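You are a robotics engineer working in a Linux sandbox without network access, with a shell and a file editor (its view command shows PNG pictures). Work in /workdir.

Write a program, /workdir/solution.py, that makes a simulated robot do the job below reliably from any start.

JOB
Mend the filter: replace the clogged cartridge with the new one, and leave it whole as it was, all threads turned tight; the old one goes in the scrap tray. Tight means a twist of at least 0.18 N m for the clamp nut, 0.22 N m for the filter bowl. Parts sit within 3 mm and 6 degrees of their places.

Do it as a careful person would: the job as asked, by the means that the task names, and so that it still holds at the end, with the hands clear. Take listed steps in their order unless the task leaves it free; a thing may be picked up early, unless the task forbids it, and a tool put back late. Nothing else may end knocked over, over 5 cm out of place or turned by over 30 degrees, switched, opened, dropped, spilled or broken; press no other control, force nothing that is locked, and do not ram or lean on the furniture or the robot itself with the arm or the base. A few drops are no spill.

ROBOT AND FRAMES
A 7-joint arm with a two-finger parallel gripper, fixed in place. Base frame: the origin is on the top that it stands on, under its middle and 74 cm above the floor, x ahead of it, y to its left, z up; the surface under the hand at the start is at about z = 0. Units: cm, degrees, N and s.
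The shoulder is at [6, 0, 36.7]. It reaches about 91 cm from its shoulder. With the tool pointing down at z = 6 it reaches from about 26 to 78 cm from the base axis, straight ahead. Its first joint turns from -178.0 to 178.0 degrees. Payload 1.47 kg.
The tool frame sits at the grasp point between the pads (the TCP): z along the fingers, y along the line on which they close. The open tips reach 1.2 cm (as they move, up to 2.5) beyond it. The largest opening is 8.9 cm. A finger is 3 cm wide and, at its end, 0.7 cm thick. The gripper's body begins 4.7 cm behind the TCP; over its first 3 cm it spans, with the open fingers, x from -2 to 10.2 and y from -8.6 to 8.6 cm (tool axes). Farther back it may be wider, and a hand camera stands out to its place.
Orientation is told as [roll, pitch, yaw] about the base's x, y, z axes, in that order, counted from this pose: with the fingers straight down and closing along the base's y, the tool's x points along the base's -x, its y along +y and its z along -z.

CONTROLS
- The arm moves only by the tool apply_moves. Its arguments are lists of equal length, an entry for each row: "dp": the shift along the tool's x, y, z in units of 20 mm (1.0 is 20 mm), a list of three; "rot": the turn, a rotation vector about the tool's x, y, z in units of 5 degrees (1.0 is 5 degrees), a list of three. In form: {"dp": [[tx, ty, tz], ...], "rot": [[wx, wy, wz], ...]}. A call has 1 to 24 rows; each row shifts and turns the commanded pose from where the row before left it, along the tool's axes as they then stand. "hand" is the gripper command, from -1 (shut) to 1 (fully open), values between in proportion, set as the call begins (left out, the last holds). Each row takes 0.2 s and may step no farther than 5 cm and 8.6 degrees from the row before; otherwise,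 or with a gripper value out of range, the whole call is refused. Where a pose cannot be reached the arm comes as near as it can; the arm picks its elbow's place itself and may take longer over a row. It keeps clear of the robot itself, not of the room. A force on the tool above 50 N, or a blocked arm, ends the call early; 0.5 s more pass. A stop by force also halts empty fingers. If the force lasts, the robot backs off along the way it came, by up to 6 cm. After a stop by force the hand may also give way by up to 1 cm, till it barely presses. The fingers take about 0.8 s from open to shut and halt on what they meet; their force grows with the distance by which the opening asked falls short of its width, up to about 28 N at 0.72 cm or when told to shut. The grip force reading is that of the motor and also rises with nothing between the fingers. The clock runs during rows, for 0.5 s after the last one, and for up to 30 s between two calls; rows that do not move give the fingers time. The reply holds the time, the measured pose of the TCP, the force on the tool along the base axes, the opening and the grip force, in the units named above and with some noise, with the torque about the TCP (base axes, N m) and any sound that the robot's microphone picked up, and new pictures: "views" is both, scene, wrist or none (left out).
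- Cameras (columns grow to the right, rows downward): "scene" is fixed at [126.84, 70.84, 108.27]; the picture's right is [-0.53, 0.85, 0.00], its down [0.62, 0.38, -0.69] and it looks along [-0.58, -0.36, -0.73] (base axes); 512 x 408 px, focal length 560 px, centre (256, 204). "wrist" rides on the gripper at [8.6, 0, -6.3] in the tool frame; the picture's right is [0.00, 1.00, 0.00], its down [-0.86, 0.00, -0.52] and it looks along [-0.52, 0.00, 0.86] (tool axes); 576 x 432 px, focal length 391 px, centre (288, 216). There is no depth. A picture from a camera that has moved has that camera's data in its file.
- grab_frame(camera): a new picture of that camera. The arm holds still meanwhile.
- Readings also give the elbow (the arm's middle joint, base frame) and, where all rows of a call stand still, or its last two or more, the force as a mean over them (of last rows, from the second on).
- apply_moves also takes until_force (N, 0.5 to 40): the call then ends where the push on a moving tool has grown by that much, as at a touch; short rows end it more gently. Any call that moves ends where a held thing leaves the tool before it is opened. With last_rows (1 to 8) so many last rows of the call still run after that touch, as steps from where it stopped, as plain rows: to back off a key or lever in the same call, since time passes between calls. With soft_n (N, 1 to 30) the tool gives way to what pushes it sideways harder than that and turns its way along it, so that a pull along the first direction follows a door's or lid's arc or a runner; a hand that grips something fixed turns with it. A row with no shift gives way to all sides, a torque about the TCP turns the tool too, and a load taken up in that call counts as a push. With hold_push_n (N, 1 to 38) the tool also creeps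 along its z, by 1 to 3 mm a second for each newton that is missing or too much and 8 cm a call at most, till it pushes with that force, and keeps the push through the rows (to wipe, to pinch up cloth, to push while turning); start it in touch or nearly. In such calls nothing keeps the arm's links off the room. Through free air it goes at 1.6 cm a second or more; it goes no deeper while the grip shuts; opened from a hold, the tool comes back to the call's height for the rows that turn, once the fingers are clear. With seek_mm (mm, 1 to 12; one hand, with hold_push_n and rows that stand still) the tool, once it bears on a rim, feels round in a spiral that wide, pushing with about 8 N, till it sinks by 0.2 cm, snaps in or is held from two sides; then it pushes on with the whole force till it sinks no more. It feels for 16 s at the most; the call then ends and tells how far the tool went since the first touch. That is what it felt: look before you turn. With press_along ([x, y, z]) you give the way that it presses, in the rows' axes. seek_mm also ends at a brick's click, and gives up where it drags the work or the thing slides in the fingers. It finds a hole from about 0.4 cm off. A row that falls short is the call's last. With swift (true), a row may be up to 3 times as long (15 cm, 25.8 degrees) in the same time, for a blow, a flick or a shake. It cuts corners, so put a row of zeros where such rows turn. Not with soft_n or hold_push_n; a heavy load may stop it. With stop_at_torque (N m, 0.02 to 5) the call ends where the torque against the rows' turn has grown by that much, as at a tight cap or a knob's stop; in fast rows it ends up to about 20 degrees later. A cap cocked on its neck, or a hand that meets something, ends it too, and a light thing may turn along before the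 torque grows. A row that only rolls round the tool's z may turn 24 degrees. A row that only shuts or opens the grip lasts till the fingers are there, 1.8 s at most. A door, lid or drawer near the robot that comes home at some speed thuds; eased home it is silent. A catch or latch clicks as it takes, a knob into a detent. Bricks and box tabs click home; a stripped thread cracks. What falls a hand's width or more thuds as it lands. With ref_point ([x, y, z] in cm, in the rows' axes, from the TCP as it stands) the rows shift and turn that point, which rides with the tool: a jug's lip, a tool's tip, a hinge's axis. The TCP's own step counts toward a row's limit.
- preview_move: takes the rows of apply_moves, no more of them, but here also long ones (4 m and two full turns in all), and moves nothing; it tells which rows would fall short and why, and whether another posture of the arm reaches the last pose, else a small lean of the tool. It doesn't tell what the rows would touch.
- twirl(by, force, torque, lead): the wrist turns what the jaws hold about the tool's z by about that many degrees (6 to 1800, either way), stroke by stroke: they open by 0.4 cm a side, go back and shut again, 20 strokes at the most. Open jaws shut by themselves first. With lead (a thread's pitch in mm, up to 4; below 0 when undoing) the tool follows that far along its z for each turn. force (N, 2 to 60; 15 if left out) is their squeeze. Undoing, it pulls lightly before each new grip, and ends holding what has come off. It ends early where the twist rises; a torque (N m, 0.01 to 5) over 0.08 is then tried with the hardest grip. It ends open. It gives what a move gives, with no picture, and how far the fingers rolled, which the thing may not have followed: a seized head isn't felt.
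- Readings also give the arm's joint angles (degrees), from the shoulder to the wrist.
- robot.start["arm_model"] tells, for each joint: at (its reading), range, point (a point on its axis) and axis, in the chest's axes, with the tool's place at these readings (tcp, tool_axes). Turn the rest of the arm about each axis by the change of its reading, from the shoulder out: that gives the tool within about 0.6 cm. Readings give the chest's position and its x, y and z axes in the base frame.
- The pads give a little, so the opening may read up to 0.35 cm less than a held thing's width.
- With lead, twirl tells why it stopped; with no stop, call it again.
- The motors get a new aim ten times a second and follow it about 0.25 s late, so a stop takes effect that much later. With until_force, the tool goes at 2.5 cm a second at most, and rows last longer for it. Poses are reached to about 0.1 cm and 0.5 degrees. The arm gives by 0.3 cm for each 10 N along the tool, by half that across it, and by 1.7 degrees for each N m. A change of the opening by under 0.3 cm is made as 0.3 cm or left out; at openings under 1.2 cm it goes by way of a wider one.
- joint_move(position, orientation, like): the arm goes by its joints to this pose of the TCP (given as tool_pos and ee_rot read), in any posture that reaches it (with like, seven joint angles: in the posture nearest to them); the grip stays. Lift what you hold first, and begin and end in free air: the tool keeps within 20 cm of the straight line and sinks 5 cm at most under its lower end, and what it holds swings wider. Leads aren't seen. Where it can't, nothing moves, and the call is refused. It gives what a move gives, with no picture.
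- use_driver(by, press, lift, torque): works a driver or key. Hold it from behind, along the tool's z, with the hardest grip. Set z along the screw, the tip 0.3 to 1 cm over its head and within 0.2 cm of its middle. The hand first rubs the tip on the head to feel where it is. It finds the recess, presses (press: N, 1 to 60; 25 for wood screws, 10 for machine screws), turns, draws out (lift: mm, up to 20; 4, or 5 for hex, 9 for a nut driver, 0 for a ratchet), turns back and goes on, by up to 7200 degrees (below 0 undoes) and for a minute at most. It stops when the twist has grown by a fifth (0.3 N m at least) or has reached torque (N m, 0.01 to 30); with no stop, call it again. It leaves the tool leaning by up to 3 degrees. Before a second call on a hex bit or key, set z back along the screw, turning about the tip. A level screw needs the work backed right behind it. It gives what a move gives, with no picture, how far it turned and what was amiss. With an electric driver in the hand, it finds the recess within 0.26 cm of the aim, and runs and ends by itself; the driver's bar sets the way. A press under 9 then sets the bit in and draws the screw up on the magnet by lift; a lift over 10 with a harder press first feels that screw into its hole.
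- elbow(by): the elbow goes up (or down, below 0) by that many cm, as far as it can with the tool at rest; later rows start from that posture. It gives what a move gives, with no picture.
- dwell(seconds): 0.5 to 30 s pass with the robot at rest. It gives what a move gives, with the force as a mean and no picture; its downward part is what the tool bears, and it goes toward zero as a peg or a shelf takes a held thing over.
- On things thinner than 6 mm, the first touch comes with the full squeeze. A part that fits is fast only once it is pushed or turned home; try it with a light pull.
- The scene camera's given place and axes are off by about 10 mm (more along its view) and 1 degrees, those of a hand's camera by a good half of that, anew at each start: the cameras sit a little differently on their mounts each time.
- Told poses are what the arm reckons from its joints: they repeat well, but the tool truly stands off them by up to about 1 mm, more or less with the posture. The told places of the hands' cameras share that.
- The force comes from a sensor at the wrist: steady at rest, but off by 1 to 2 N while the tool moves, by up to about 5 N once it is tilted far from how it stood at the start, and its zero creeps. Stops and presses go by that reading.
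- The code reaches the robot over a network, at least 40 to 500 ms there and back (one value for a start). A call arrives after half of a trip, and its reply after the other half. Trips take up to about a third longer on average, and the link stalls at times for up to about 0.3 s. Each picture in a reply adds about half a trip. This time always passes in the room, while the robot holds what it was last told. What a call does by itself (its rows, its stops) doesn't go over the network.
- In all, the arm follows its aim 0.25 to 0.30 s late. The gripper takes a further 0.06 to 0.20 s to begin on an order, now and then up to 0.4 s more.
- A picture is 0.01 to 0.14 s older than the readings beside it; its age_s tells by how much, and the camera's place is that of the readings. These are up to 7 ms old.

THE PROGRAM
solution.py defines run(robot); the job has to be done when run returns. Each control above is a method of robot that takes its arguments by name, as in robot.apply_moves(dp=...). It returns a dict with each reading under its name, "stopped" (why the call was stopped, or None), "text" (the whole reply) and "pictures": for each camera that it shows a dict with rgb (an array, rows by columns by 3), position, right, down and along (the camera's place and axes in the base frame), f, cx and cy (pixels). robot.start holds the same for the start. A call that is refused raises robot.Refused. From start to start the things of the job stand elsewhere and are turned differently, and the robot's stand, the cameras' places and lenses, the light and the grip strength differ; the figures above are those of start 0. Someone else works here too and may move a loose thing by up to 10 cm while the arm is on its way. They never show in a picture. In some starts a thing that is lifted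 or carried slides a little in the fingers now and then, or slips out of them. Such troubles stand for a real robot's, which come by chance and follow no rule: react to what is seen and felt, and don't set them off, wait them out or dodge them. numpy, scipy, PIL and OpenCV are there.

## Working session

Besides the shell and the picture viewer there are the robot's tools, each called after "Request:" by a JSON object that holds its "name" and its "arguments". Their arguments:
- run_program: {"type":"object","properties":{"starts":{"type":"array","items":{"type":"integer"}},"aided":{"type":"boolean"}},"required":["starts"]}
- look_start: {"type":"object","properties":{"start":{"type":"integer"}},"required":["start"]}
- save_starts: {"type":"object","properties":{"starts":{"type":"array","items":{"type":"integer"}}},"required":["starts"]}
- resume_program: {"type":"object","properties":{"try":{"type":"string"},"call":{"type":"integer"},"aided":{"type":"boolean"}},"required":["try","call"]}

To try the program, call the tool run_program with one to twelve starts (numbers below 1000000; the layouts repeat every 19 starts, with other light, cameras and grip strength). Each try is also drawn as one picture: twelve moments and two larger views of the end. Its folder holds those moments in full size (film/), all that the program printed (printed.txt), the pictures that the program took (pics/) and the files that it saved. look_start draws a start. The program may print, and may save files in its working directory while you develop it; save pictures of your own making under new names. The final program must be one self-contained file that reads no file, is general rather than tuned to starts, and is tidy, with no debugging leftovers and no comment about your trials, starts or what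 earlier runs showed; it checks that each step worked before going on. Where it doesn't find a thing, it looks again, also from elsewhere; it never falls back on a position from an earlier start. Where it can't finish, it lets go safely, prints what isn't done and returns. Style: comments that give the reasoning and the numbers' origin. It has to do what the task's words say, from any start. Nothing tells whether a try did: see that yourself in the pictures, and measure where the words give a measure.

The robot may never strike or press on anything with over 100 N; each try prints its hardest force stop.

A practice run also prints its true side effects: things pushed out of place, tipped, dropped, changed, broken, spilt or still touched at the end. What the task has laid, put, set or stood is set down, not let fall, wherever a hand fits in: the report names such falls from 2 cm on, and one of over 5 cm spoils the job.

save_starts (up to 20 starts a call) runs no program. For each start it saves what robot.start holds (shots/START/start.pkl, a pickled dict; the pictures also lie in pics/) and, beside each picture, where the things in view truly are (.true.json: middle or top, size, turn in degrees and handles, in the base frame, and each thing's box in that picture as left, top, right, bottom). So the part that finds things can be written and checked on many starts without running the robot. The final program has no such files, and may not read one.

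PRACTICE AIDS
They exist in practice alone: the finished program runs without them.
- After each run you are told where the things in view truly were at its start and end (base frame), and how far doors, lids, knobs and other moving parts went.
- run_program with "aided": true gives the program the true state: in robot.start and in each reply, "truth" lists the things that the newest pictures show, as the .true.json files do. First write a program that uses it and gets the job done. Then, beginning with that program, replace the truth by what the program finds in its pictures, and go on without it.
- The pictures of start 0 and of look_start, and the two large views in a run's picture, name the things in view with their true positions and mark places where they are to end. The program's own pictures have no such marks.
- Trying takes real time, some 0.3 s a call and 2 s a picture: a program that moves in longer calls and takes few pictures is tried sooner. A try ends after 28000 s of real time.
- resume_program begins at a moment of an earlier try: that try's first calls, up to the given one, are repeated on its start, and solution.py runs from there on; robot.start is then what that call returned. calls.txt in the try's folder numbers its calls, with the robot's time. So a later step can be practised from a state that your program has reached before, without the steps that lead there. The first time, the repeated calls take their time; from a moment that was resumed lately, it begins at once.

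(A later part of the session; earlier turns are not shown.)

View /tmp/m.png

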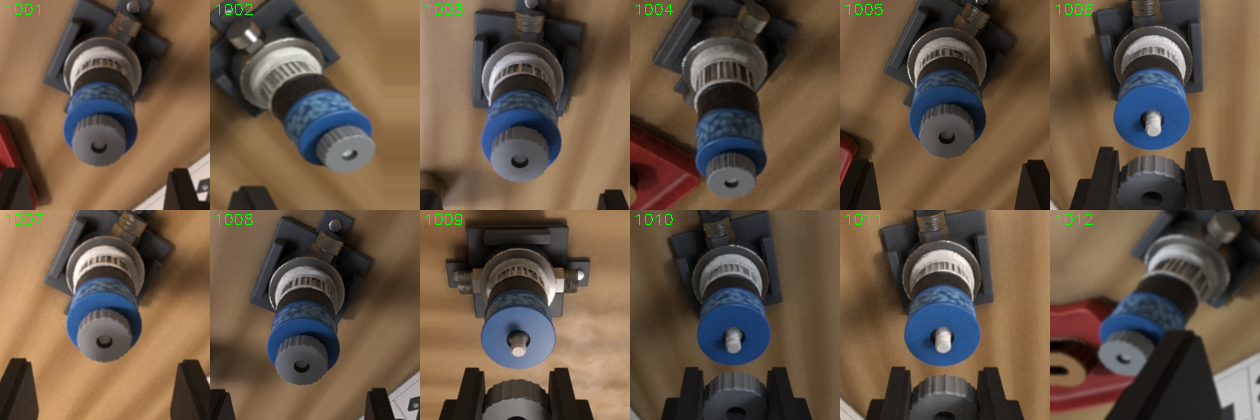

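Request:
{"name": "run_program", "arguments": {"starts": [1013,1014,1015,1016,1017,1018,1019,52001,152003,352007,652011,952013]}}

```text
start 1013: the program ran to its end; ended at 902 s after 403 calls; force stops 0; side effects: none; picture: runs/048_start1013/film.png
truly, at the start (base frame, cm): new cartridge middle [65.1, -15.3, 1.2], turned 66.0 degrees; filter bowl middle [52.7, -10.9, 8.4], turned 135.0 degrees; scrap top [29.5, 14.6, 0.4], turned 138.0 degrees; scrap tray middle [29.5, 14.6, 1.1], turned 138.0 degrees
truly, at the end (base frame, cm): filter bowl middle [52.7, -10.9, 8.4], turned -65.0 degrees; clogged cartridge middle [29.4, 14.5, 1.6], turned 120.0 degrees; scrap top [29.5, 14.6, 0.4], turned 138.0 degrees; leaflet middle [41.2, -40.2, 13.3], turned 122.0 degrees
The clamp nut is tightened to 0.34 N m
The filter bowl is tightened to 0.39 N m
The filter is mended

start 1014: the program ran to its end; ended at 978 s after 457 calls; force stops 0; side effects: none; picture: runs/048_start1014/film.png
truly, at the start (base frame, cm): new cartridge middle [32.3, -77.6, 1.2], turned -98.0 degrees; filter bowl middle [19.5, -50.0, 8.4], turned 90.0 degrees; scrap top [9.0, -23.6, 0.4], turned 86.0 degrees; leaflet middle [-8.5, -62.6, 13.3], turned 93.0 degrees; scrap tray middle [9.0, -23.6, 1.1], turned 86.0 degrees
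truly, at the end (base frame, cm): filter bowl middle [19.5, -50.0, 8.4], turned 175.0 degrees; clogged cartridge middle [9.0, -23.6, 1.6], turned 82.0 degrees; scrap top [9.0, -23.6, 0.4], turned 86.0 degrees; leaflet middle [-8.5, -62.6, 13.3], turned 93.0 degrees; scrap tray middle [9.0, -23.6, 1.1], turned 86.0 degrees
The clamp nut is tightened to 0.34 N m
The filter bowl is tightened to 0.40 N m
The filter is mended

start 1015: the program ran to its end; ended at 913 s after 388 calls; force stops 0; side effects: none; picture: runs/048_start1015/film.png
truly, at the start (base frame, cm): new cartridge middle [64.4, 34.3, 1.2], turned -83.0 degrees; filter bowl middle [55.0, 24.5, 8.4], turned 180.0 degrees; scrap top [20.8, 25.5, 0.4], turned 149.0 degrees; leaflet middle [57.6, -6.2, 13.3], turned 177.0 degrees; scrap tray middle [20.8, 25.5, 1.1], turned 149.0 degrees
truly, at the end (base frame, cm): filter bowl middle [55.0, 24.5, 8.4], turned -93.0 degrees; clogged cartridge middle [20.7, 25.5, 1.6], turned 169.0 degrees; scrap top [20.8, 25.5, 0.4], turned 149.0 degrees; leaflet middle [57.6, -6.2, 13.3], turned 177.0 degrees
The clamp nut is tightened to 0.31 N m
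The filter bowl is tightened to 0.38 N m
The filter is mended

start 1016: the program ran to its end; ended at 879 s after 400 calls; force stops 0; side effects: none; picture: runs/048_start1016/film.png
truly, at the start (base frame, cm): new cartridge middle [53.7, 44.1, 1.2], turned 158.0 degrees; filter bowl middle [50.0, 29.5, 8.4], turned 180.0 degrees; scrap top [28.0, 17.5, 0.4], turned -164.0 degrees; scrap tray middle [28.0, 17.5, 1.1], turned -164.0 degrees
truly, at the end (base frame, cm): filter bowl middle [50.0, 29.5, 8.4], turned -94.0 degrees; clogged cartridge middle [28.1, 17.5, 1.6], turned -156.0 degrees; scrap top [28.0, 17.5, 0.4], turned -164.0 degrees; scrap tray middle [28.0, 17.5, 1.1], turned -164.0 degrees; leaflet middle [56.6, -4.6, 13.3], turned 172.0 degrees
The clamp nut is tightened to 0.44 N m
The filter bowl is tightened to 0.39 N m
The filter is mended

start 1017: the program ran to its end; ended at 886 s after 387 calls; force stops 0; side effects: none; picture: runs/048_start1017/film.png
truly, at the start (base frame, cm): new cartridge middle [62.2, 34.7, 1.2], turned 7.0 degrees; filter bowl middle [50.0, 24.5, 8.4], turned 180.0 degrees; scrap top [31.5, 16.8, 0.4], turned -166.0 degrees; leaflet middle [43.0, -9.5, 13.3], turned -165.0 degrees; scrap tray middle [31.5, 16.8, 1.1], turned -166.0 degrees
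truly, at the end (base frame, cm): filter bowl middle [50.0, 24.5, 8.4], turned -93.0 degrees; clogged cartridge middle [31.6, 16.7, 1.6], turned -176.0 degrees; scrap top [31.5, 16.8, 0.4], turned -166.0 degrees; scrap tray middle [31.5, 16.8, 1.1], turned -166.0 degrees; leaflet middle [43.0, -9.5, 13.3], turned -165.0 degrees
The clamp nut is tightened to 0.40 N m
The filter bowl is tightened to 0.38 N m
The filter is mended

start 1018: the program ran to its end; ended at 1126 s after 399 calls; force stops 0; side effects: none; picture: runs/048_start1018/film.png
truly, at the start (base frame, cm): new cartridge middle [52.0, 5.3, 1.2], turned -48.0 degrees; filter bowl middle [55.0, -9.5, 8.4], turned 0.0 degrees; scrap top [73.3, -1.5, 0.4], turned 0.0 degrees; leaflet middle [68.2, 26.0, 13.3], turned 1.0 degrees
truly, at the end (base frame, cm): filter bowl middle [55.0, -9.5, 8.4], turned -155.0 degrees; clogged cartridge middle [73.5, -1.5, 1.6], turned 11.0 degrees; scrap top [73.3, -1.5, 0.4], turned 0.0 degrees; scrap tray middle [73.3, -1.5, 1.1], turned 0.0 degrees; leaflet middle [68.2, 26.0, 13.3], turned 1.0 degrees
The clamp nut is tightened to 0.31 N m
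The filter bowl is tightened to 0.37 N m
The filter is mended

start 1019: the program ran to its end; ended at 955 s after 400 calls; force stops 0; side effects: none; picture: runs/048_start1019/film.png
truly, at the start (base frame, cm): new cartridge middle [43.5, 58.2, 1.2], turned 56.0 degrees; filter bowl middle [25.1, 52.7, 8.4], turned -135.0 degrees; scrap top [6.9, 45.2, 0.4], turned -102.0 degrees; leaflet middle [46.9, 25.7, 13.3], turned -125.0 degrees
truly, at the end (base frame, cm): filter bowl middle [25.1, 52.7, 8.4], turned -48.0 degrees; clogged cartridge middle [7.1, 45.2, 1.6], turned -101.0 degrees; scrap top [6.9, 45.2, 0.4], turned -102.0 degrees; scrap tray middle [6.9, 45.2, 1.1], turned -102.0 degrees; leaflet middle [46.9, 25.7, 13.3], turned -125.0 degrees
The clamp nut is tightened to 0.33 N m
The filter bowl is tightened to 0.38 N m
The filter is mended

start 52001: the program ran to its end; ended at 943 s after 397 calls; force stops 0; side effects: none; picture: runs/048_start52001/film.png
truly, at the start (base frame, cm): new cartridge middle [52.6, 12.4, 1.2], turned 50.0 degrees; filter bowl middle [45.0, 24.5, 8.4], turned 180.0 degrees; scrap top [25.6, 32.6, 0.4], turned -176.0 degrees; scrap tray middle [25.6, 32.6, 1.1], turned -176.0 degrees
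truly, at the end (base frame, cm): filter bowl middle [45.0, 24.5, 8.4], turned -86.0 degrees; clogged cartridge middle [25.8, 32.6, 1.6], turned -154.0 degrees; scrap top [25.6, 32.6, 0.4], turned -176.0 degrees; scrap tray middle [25.6, 32.6, 1.1], turned -176.0 degrees; leaflet middle [46.0, -9.5, 13.3], turned 177.0 degrees
The clamp nut is tightened to 0.31 N m
The filter bowl is tightened to 0.38 N m
The filter is mended

start 152003: the program ran to its end; ended at 914 s after 400 calls; force stops 0; side effects: none; picture: runs/048_start152003/film.png
truly, at the start (base frame, cm): new cartridge middle [69.2, 22.5, 1.2], turned 72.0 degrees; filter bowl middle [55.0, 29.5, 8.4], turned 180.0 degrees; scrap top [22.5, 18.6, 0.4], turned -147.0 degrees
truly, at the end (base frame, cm): filter bowl middle [55.0, 29.5, 8.4], turned -90.0 degrees; clogged cartridge middle [22.5, 18.7, 1.6], turned 146.0 degrees; scrap top [22.5, 18.6, 0.4], turned -147.0 degrees; leaflet middle [63.8, 3.1, 13.3], turned -173.0 degrees
The clamp nut is tightened to 0.33 N m
The filter bowl is tightened to 0.37 N m
The filter is mended

start 352007: the program ran to its end; ended at 1147 s after 451 calls; force stops 0; side effects: none; picture: runs/048_start352007/film.png
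truly, at the start (base frame, cm): new cartridge middle [72.4, 40.5, 1.2], turned -79.0 degrees; filter bowl middle [55.0, 29.5, 8.4], turned 180.0 degrees; scrap top [37.2, 36.4, 0.4], turned -143.0 degrees; leaflet middle [54.5, 4.2, 13.3], turned 167.0 degrees
truly, at the end (base frame, cm): filter bowl middle [55.0, 29.5, 8.4], turned -110.0 degrees; clogged cartridge middle [37.3, 36.4, 1.6], turned 153.0 degrees; scrap top [37.2, 36.4, 0.4], turned -143.0 degrees; leaflet middle [54.5, 4.2, 13.3], turned 167.0 degrees; scrap tray middle [37.2, 36.4, 1.1], turned -143.0 degrees
Trying again: the new cartridge slipped out of the fingers
The clamp nut is tightened to 0.31 N m
The filter bowl is tightened to 0.39 N m
The filter is mended

start 652011: the program ran to its end; ended at 1064 s after 470 calls; force stops 0; side effects: none; picture: runs/048_start652011/film.png
truly, at the start (base frame, cm): new cartridge middle [32.3, -77.6, 1.2], turned -98.0 degrees; filter bowl middle [19.5, -50.0, 8.4], turned 90.0 degrees; scrap top [9.0, -23.6, 0.4], turned 86.0 degrees; scrap tray middle [9.0, -23.6, 1.1], turned 86.0 degrees
truly, at the end (base frame, cm): filter bowl middle [19.5, -50.0, 8.4], turned 171.0 degrees; clogged cartridge middle [8.9, -23.5, 1.6], turned -38.0 degrees; scrap top [9.0, -23.6, 0.4], turned 86.0 degrees; leaflet middle [-8.5, -62.6, 13.3], turned 93.0 degrees; scrap tray middle [9.0, -23.6, 1.1], turned 86.0 degrees
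Trying again: the new cartridge slipped out of the fingers
Trying again: the mineral cartridge slipped out of the fingers
The clamp nut is tightened to 0.30 N m
The filter bowl is tightened to 0.39 N m
The filter is mended

start 952013: the program ran to its end; ended at 933 s after 427 calls; force stops 0; side effects: none; picture: runs/048_start952013/film.png
truly, at the start (base frame, cm): new cartridge middle [64.2, 40.3, 1.2], turned -175.0 degrees; filter bowl middle [45.0, 29.5, 8.4], turned 180.0 degrees; scrap top [9.9, 30.0, 0.4], turned 154.0 degrees; leaflet middle [53.3, 2.9, 13.3], turned -168.0 degrees
truly, at the end (base frame, cm): filter bowl middle [45.0, 29.5, 8.4], turned -92.0 degrees; clogged cartridge middle [9.8, 30.0, 1.6], turned -135.0 degrees; scrap top [9.9, 30.0, 0.4], turned 154.0 degrees; leaflet middle [53.3, 2.9, 13.3], turned -168.0 degrees
The clamp nut is tightened to 0.40 N m
The filter bowl is tightened to 0.39 N m
The filter is mended
```

```bash
cd /workdir && cmp solution.py dev/final_v1.py && python dev/stacks.py runs/048_start* && cat > solution.py <<'E'
def run(robot):
    r = robot.apply_moves(dp=[[0,0,0]], rot=[[0,0,0]], views='both')
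    print([t for t in r['truth'] if 'bowl' in t['name']])
E
python - <<'E'
import pickle
L=pickle.load(open('/workdir/runs/043_start87/log.pkl','rb'))
for d in (L[0],[d for d in L if d['pictures']][-1]): print([t for t in d['truth'] if 'bowl' in t['name']])
E
```

```text
[{'name': 'filter bowl', 'centre': [55.0, -9.5, 8.4], 'size': [5.8, 5.8, 9.9], 'yaw': 0.0, 'tilt': 0, 'foot_top_z': [3.4, 13.3]}]
[{'name': 'filter bowl', 'centre': [55.0, -9.5, 8.4], 'size': [5.8, 5.8, 9.9], 'yaw': 88.0, 'tilt': 0, 'foot_top_z': [3.4, 13.3]}]
```

Request:
{"name": "resume_program", "arguments": {"try": "048_start1018", "call": 399, "aided": true}}

```text
start 1018: the program ran to its end; ended at 1127 s after 1 calls; force stops 0; side effects: none; picture: runs/049_start1018/film.png
truly, at the start (base frame, cm): new cartridge middle [52.0, 5.3, 1.2], turned -48.0 degrees; filter bowl middle [55.0, -9.5, 8.4], turned 0.0 degrees; scrap top [73.3, -1.5, 0.4], turned 0.0 degrees; leaflet middle [68.2, 26.0, 13.3], turned 1.0 degrees
truly, at the end (base frame, cm): filter bowl middle [55.0, -9.5, 8.4], turned -155.0 degrees; clogged cartridge middle [73.5, -1.5, 1.6], turned 11.0 degrees; scrap top [73.3, -1.5, 0.4], turned 0.0 degrees; scrap tray middle [73.3, -1.5, 1.1], turned 0.0 degrees; leaflet middle [68.2, 26.0, 13.3], turned 1.0 degrees
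[{'name': 'filter bowl', 'centre': [55.0, -9.5, 8.4], 'size': [5.8, 5.8, 9.9], 'yaw': -155.0, 'tilt': 0, 'foot_top_z': [3.4, 13.3]}]
```

```bash
cd /workdir && cp dev/final_v1.py solution.py && cmp solution.py runs/048_start1018/solution.py && echo restored
```

```text
restored
```

View /tmp/m.png

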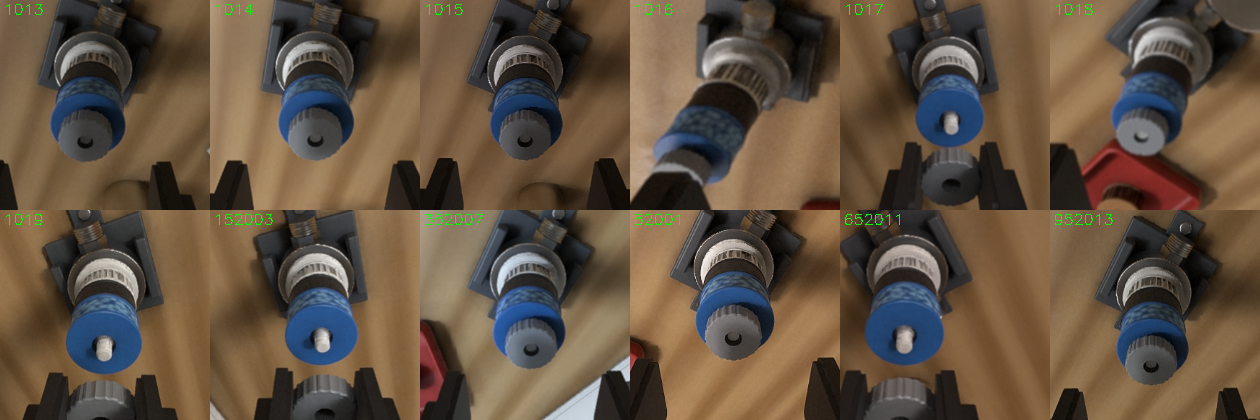

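Request:
{"name": "run_program", "arguments": {"starts": [7301,18412,29523,130634,241745,352856,463967,575078,686189,797290,808301,919412]}}

```text
start 7301: the program ran to its end; ended at 905 s after 410 calls; force stops 0; side effects: none; picture: runs/050_start7301/film.png
truly, at the start (base frame, cm): new cartridge middle [50.3, 32.9, 1.2], turned -139.0 degrees; filter bowl middle [50.0, 19.5, 8.4], turned 180.0 degrees; scrap top [31.6, 22.1, 0.4], turned 149.0 degrees; leaflet middle [50.1, -1.8, 13.3], turned 166.0 degrees
truly, at the end (base frame, cm): filter bowl middle [50.0, 19.5, 8.4], turned -94.0 degrees; clogged cartridge middle [31.5, 22.2, 1.6], turned -164.0 degrees; scrap top [31.6, 22.1, 0.4], turned 149.0 degrees; leaflet middle [50.1, -1.8, 13.3], turned 166.0 degrees; scrap tray middle [31.6, 22.1, 1.1], turned 149.0 degrees
The clamp nut is tightened to 0.36 N m
The filter bowl is tightened to 0.38 N m
The filter is mended

start 18412: the program ran to its end; ended at 959 s after 428 calls; force stops 0; side effects: none; picture: runs/050_start18412/film.png
truly, at the start (base frame, cm): new cartridge middle [41.7, -69.3, 1.2], turned 47.0 degrees; filter bowl middle [29.5, -45.0, 8.4], turned 90.0 degrees; scrap top [36.6, -11.2, 0.4], turned 98.0 degrees; leaflet middle [3.3, -44.2, 13.3], turned 78.0 degrees
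truly, at the end (base frame, cm): filter bowl middle [29.5, -45.0, 8.4], turned 179.0 degrees; clogged cartridge middle [36.4, -11.0, 1.6], turned 160.0 degrees; scrap top [36.6, -11.2, 0.4], turned 98.0 degrees; leaflet middle [3.3, -44.2, 13.3], turned 78.0 degrees
The clamp nut is tightened to 0.31 N m
The filter bowl is tightened to 0.40 N m
The filter is mended

start 29523: the program ran to its end; ended at 902 s after 408 calls; force stops 0; side effects: none; picture: runs/050_start29523/film.png
truly, at the start (base frame, cm): new cartridge middle [63.1, 11.5, 1.2], turned -119.0 degrees; filter bowl middle [50.0, 19.5, 8.4], turned 180.0 degrees; scrap top [31.4, 20.6, 0.4], turned 168.0 degrees; scrap tray middle [31.4, 20.6, 1.1], turned 168.0 degrees; leaflet middle [53.2, -8.0, 13.3], turned -168.0 degrees
truly, at the end (base frame, cm): filter bowl middle [50.0, 19.5, 8.4], turned -94.0 degrees; clogged cartridge middle [31.6, 20.7, 1.6], turned -165.0 degrees; scrap top [31.4, 20.6, 0.4], turned 168.0 degrees; leaflet middle [53.2, -8.0, 13.3], turned -168.0 degrees; scrap tray middle [31.4, 20.6, 1.1], turned 168.0 degrees
The clamp nut is tightened to 0.34 N m
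The filter bowl is tightened to 0.39 N m
The filter is mended

start 130634: the program ran to its end; ended at 916 s after 392 calls; force stops 0; side effects: none; picture: runs/050_start130634/film.png
truly, at the start (base frame, cm): new cartridge middle [53.7, 44.1, 1.2], turned 158.0 degrees; filter bowl middle [50.0, 29.5, 8.4], turned 180.0 degrees; scrap top [28.0, 17.5, 0.4], turned -164.0 degrees; scrap tray middle [28.0, 17.5, 1.1], turned -164.0 degrees; leaflet middle [56.6, -4.7, 13.3], turned 172.0 degrees
truly, at the end (base frame, cm): filter bowl middle [50.0, 29.5, 8.4], turned -92.0 degrees; clogged cartridge middle [28.0, 17.4, 1.6], turned -160.0 degrees; scrap top [28.0, 17.5, 0.4], turned -164.0 degrees; scrap tray middle [28.0, 17.5, 1.1], turned -164.0 degrees; leaflet middle [56.6, -4.7, 13.3], turned 172.0 degrees
The clamp nut is tightened to 0.36 N m
The filter bowl is tightened to 0.40 N m
The filter is mended

start 241745: the program ran to its end; ended at 1045 s after 419 calls; force stops 0; side effects: none; picture: runs/050_start241745/film.png
truly, at the start (base frame, cm): new cartridge middle [64.4, 34.3, 1.2], turned -83.0 degrees; filter bowl middle [55.0, 24.5, 8.4], turned 180.0 degrees; scrap top [20.8, 25.5, 0.4], turned 149.0 degrees; scrap tray middle [20.8, 25.5, 1.1], turned 149.0 degrees
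truly, at the end (base frame, cm): filter bowl middle [55.0, 24.5, 8.4], turned -92.0 degrees; clogged cartridge middle [20.8, 25.5, 1.6], turned 168.0 degrees; scrap top [20.8, 25.5, 0.4], turned 149.0 degrees; leaflet middle [57.6, -6.2, 13.3], turned 177.0 degrees
The clamp nut is tightened to 0.34 N m
The filter bowl is tightened to 0.37 N m
The filter is mended

start 352856: the program ran to its end; ended at 1225 s after 466 calls; force stops 0; side effects: none; picture: runs/050_start352856/film.png
truly, at the start (base frame, cm): new cartridge middle [32.3, -77.7, 1.2], turned -98.0 degrees; filter bowl middle [19.5, -50.0, 8.4], turned 90.0 degrees; scrap top [8.9, -23.6, 0.4], turned 86.0 degrees; leaflet middle [-8.5, -62.6, 13.3], turned 93.0 degrees
truly, at the end (base frame, cm): filter bowl middle [19.5, -50.0, 8.4], turned 171.0 degrees; clogged cartridge middle [8.9, -23.7, 1.6], turned 82.0 degrees; scrap top [8.9, -23.6, 0.4], turned 86.0 degrees; leaflet middle [-8.5, -62.6, 13.3], turned 93.0 degrees; scrap tray middle [8.9, -23.6, 1.1], turned 86.0 degrees
The clamp nut is tightened to 0.33 N m
The filter bowl is tightened to 0.37 N m
The filter is mended

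start 463967: the program ran to its end; ended at 954 s after 392 calls; force stops 0; side effects: none; picture: runs/050_start463967/film.png
truly, at the start (base frame, cm): new cartridge middle [65.1, -15.3, 1.2], turned 66.0 degrees; filter bowl middle [52.7, -10.9, 8.4], turned 135.0 degrees; scrap top [29.5, 14.6, 0.4], turned 138.0 degrees; leaflet middle [41.2, -40.2, 13.3], turned 122.0 degrees
truly, at the end (base frame, cm): filter bowl middle [52.7, -10.9, 8.4], turned -81.0 degrees; clogged cartridge middle [29.5, 14.7, 1.6], turned 120.0 degrees; scrap top [29.5, 14.6, 0.4], turned 138.0 degrees; leaflet middle [41.2, -40.2, 13.3], turned 122.0 degrees
The clamp nut is tightened to 0.30 N m
The filter bowl is tightened to 0.37 N m
The filter is mended

start 575078: the program ran to its end; ended at 891 s after 399 calls; force stops 0; side effects: none; picture: runs/050_start575078/film.png
truly, at the start (base frame, cm): new cartridge middle [50.3, 32.9, 1.2], turned -139.0 degrees; filter bowl middle [50.0, 19.5, 8.4], turned 180.0 degrees; scrap top [31.6, 22.1, 0.4], turned 149.0 degrees; scrap tray middle [31.6, 22.1, 1.1], turned 149.0 degrees
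truly, at the end (base frame, cm): filter bowl middle [50.0, 19.5, 8.4], turned -109.0 degrees; clogged cartridge middle [31.5, 22.2, 1.6], turned -163.0 degrees; scrap top [31.6, 22.1, 0.4], turned 149.0 degrees; leaflet middle [50.1, -1.8, 13.3], turned 166.0 degrees; scrap tray middle [31.6, 22.1, 1.1], turned 149.0 degrees
The clamp nut is tightened to 0.32 N m
The filter bowl is tightened to 0.39 N m
The filter is mended

start 686189: the program ran to its end; ended at 1021 s after 380 calls; force stops 0; side effects: none; picture: runs/050_start686189/film.png
truly, at the start (base frame, cm): new cartridge middle [59.3, 33.5, 1.2], turned 149.0 degrees; filter bowl middle [50.0, 29.5, 8.4], turned 180.0 degrees; scrap top [27.7, 27.8, 0.4], turned 146.0 degrees; leaflet middle [62.9, 4.4, 13.3], turned -160.0 degrees; scrap tray middle [27.7, 27.8, 1.1], turned 146.0 degrees
truly, at the end (base frame, cm): filter bowl middle [50.0, 29.5, 8.4], turned -95.0 degrees; clogged cartridge middle [27.5, 27.8, 1.6], turned -101.0 degrees; scrap top [27.7, 27.8, 0.4], turned 146.0 degrees; leaflet middle [62.9, 4.4, 13.3], turned -160.0 degrees; scrap tray middle [27.7, 27.8, 1.1], turned 146.0 degrees
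The clamp nut is tightened to 0.31 N m
The filter bowl is tightened to 0.38 N m
The filter is mended

start 797290: the program ran to its end; ended at 946 s after 406 calls; force stops 0; side effects: none; picture: runs/050_start797290/film.png
truly, at the start (base frame, cm): new cartridge middle [43.5, 58.2, 1.2], turned 56.0 degrees; filter bowl middle [25.1, 52.7, 8.4], turned -135.0 degrees; scrap top [6.9, 45.2, 0.4], turned -102.0 degrees; scrap tray middle [6.9, 45.2, 1.1], turned -102.0 degrees; leaflet middle [46.9, 25.7, 13.3], turned -125.0 degrees
truly, at the end (base frame, cm): filter bowl middle [25.1, 52.7, 8.4], turned -48.0 degrees; clogged cartridge middle [7.1, 45.2, 1.6], turned -101.0 degrees; scrap top [6.9, 45.2, 0.4], turned -102.0 degrees; scrap tray middle [6.9, 45.2, 1.1], turned -102.0 degrees; leaflet middle [46.9, 25.7, 13.3], turned -125.0 degrees
The clamp nut is tightened to 0.32 N m
The filter bowl is tightened to 0.39 N m
The filter is mended

start 808301: the program ran to its end; ended at 878 s after 400 calls; force stops 0; side effects: none; picture: runs/050_start808301/film.png
truly, at the start (base frame, cm): new cartridge middle [69.2, 22.5, 1.2], turned 72.0 degrees; filter bowl middle [55.0, 29.5, 8.4], turned 180.0 degrees; scrap top [22.5, 18.6, 0.4], turned -147.0 degrees; scrap tray middle [22.5, 18.6, 1.1], turned -147.0 degrees
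truly, at the end (base frame, cm): filter bowl middle [55.0, 29.5, 8.4], turned -92.0 degrees; clogged cartridge middle [22.6, 18.5, 1.6], turned 152.0 degrees; scrap top [22.5, 18.6, 0.4], turned -147.0 degrees; leaflet middle [63.8, 3.1, 13.3], turned -173.0 degrees
The clamp nut is tightened to 0.33 N m
The filter bowl is tightened to 0.37 N m
The filter is mended

start 919412: the program ran to its end; ended at 882 s after 387 calls; force stops 0; side effects: none; picture: runs/050_start919412/film.png
truly, at the start (base frame, cm): new cartridge middle [-0.4, -23.7, 1.2], turned -162.0 degrees; filter bowl middle [35.0, -29.5, 8.4], turned 0.0 degrees; scrap top [70.5, -26.3, 0.4], turned -1.0 degrees; leaflet middle [47.2, 3.0, 13.3], turned -16.0 degrees
truly, at the end (base frame, cm): filter bowl middle [35.0, -29.5, 8.4], turned 83.0 degrees; clogged cartridge middle [70.0, -26.0, 1.6], turned -7.0 degrees; scrap top [70.5, -26.3, 0.4], turned -1.0 degrees; leaflet middle [47.2, 3.0, 13.3], turned -16.0 degrees
The clamp nut is tightened to 0.30 N m
The filter bowl is tightened to 0.39 N m
The filter is mended
```

```bash
cd /workdir && python dev/stacks.py runs/050_start* && cmp solution.py runs/050_start7301/solution.py && echo same && cat runs/04[78]_start*/printed.txt runs/050_start*/printed.txt | sed 's/[0-9]\.[0-9]* N m//' | sort | uniq -c; for p in nut bowl; do cat runs/04[78]_start*/printed.txt runs/050_start*/printed.txt | grep "$p is tight" | grep -o '0\.[0-9]*' | sort | sed -n '1p;$p' | xargs; done; grep -l slipped runs/04[78]_start*/printed.txt runs/050_start*/printed.txt; head -12 solution.py; tail -16 solution.py
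```

```text
same
     36 The clamp nut is tightened to 
     36 The filter bowl is tightened to 
     36 The filter is mended
      2 Trying again: the mineral cartridge slipped out of the fingers
      3 Trying again: the new cartridge slipped out of the fingers
0.30 0.44
0.37 0.40
runs/047_start1001/printed.txt
runs/047_start1008/printed.txt
runs/048_start352007/printed.txt
runs/048_start652011/printed.txt
"""Mend the shower filter: swap the clogged cartridge for the new one.

The filter is a stack of cartridges on an upright rod, held by a clamp nut and covered by a
screw-on bowl. The robot takes it apart from the top, parks the sound parts on bare table, lays
the clogged cartridge in the scrap tray and builds the stack up again on the new one.

Every place comes from the pictures of this run; only the sizes of the things are built in. Heights
of contact are felt, and each part is looked at again when it has been put somewhere.

Units: cm, degrees and N, in the base frame unless said otherwise; the table top is z = 0.
"""
from contextlib import suppress
                self.arm.feel_down(self.arm.pose.at(2.0))
            self.arm.open_to(max(self.arm.opening, open_width(NEW)) + 1.5)
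            self.arm.move(self.arm.pose.at(max(self.arm.position[2], 30.0)).within_reach(), 1.5)


def run(robot):
    job = Job(robot)
    try:
        job.mend()
    except Exception as trouble:        # whatever the cause, the hand still has to let go safely
        print(f"Stopped: {trouble}")
    job.withdraw()
    if job.undone:
        print("Not done, or not confirmed:", ", ".join(sorted(part.name for part in job.undone)))
    else:
        print("The filter is mended")
```

View /tmp/m.png

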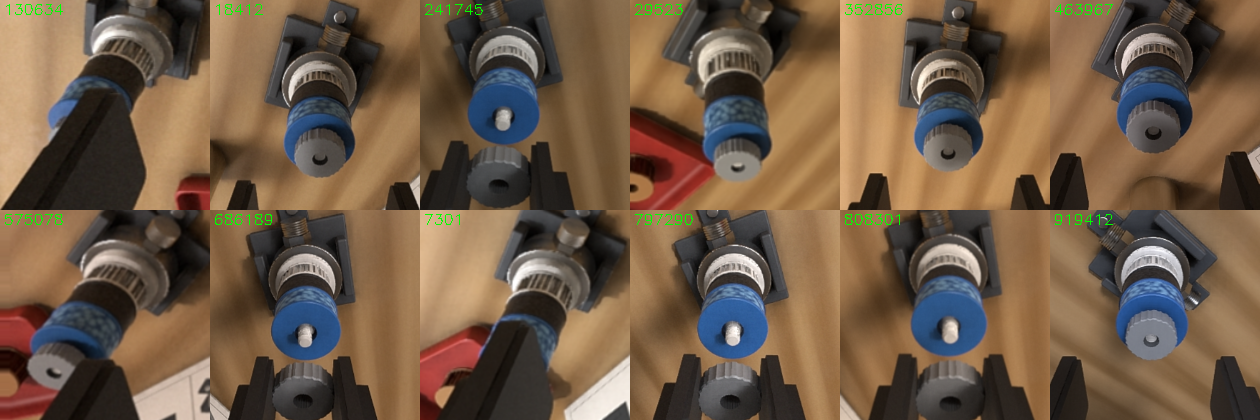

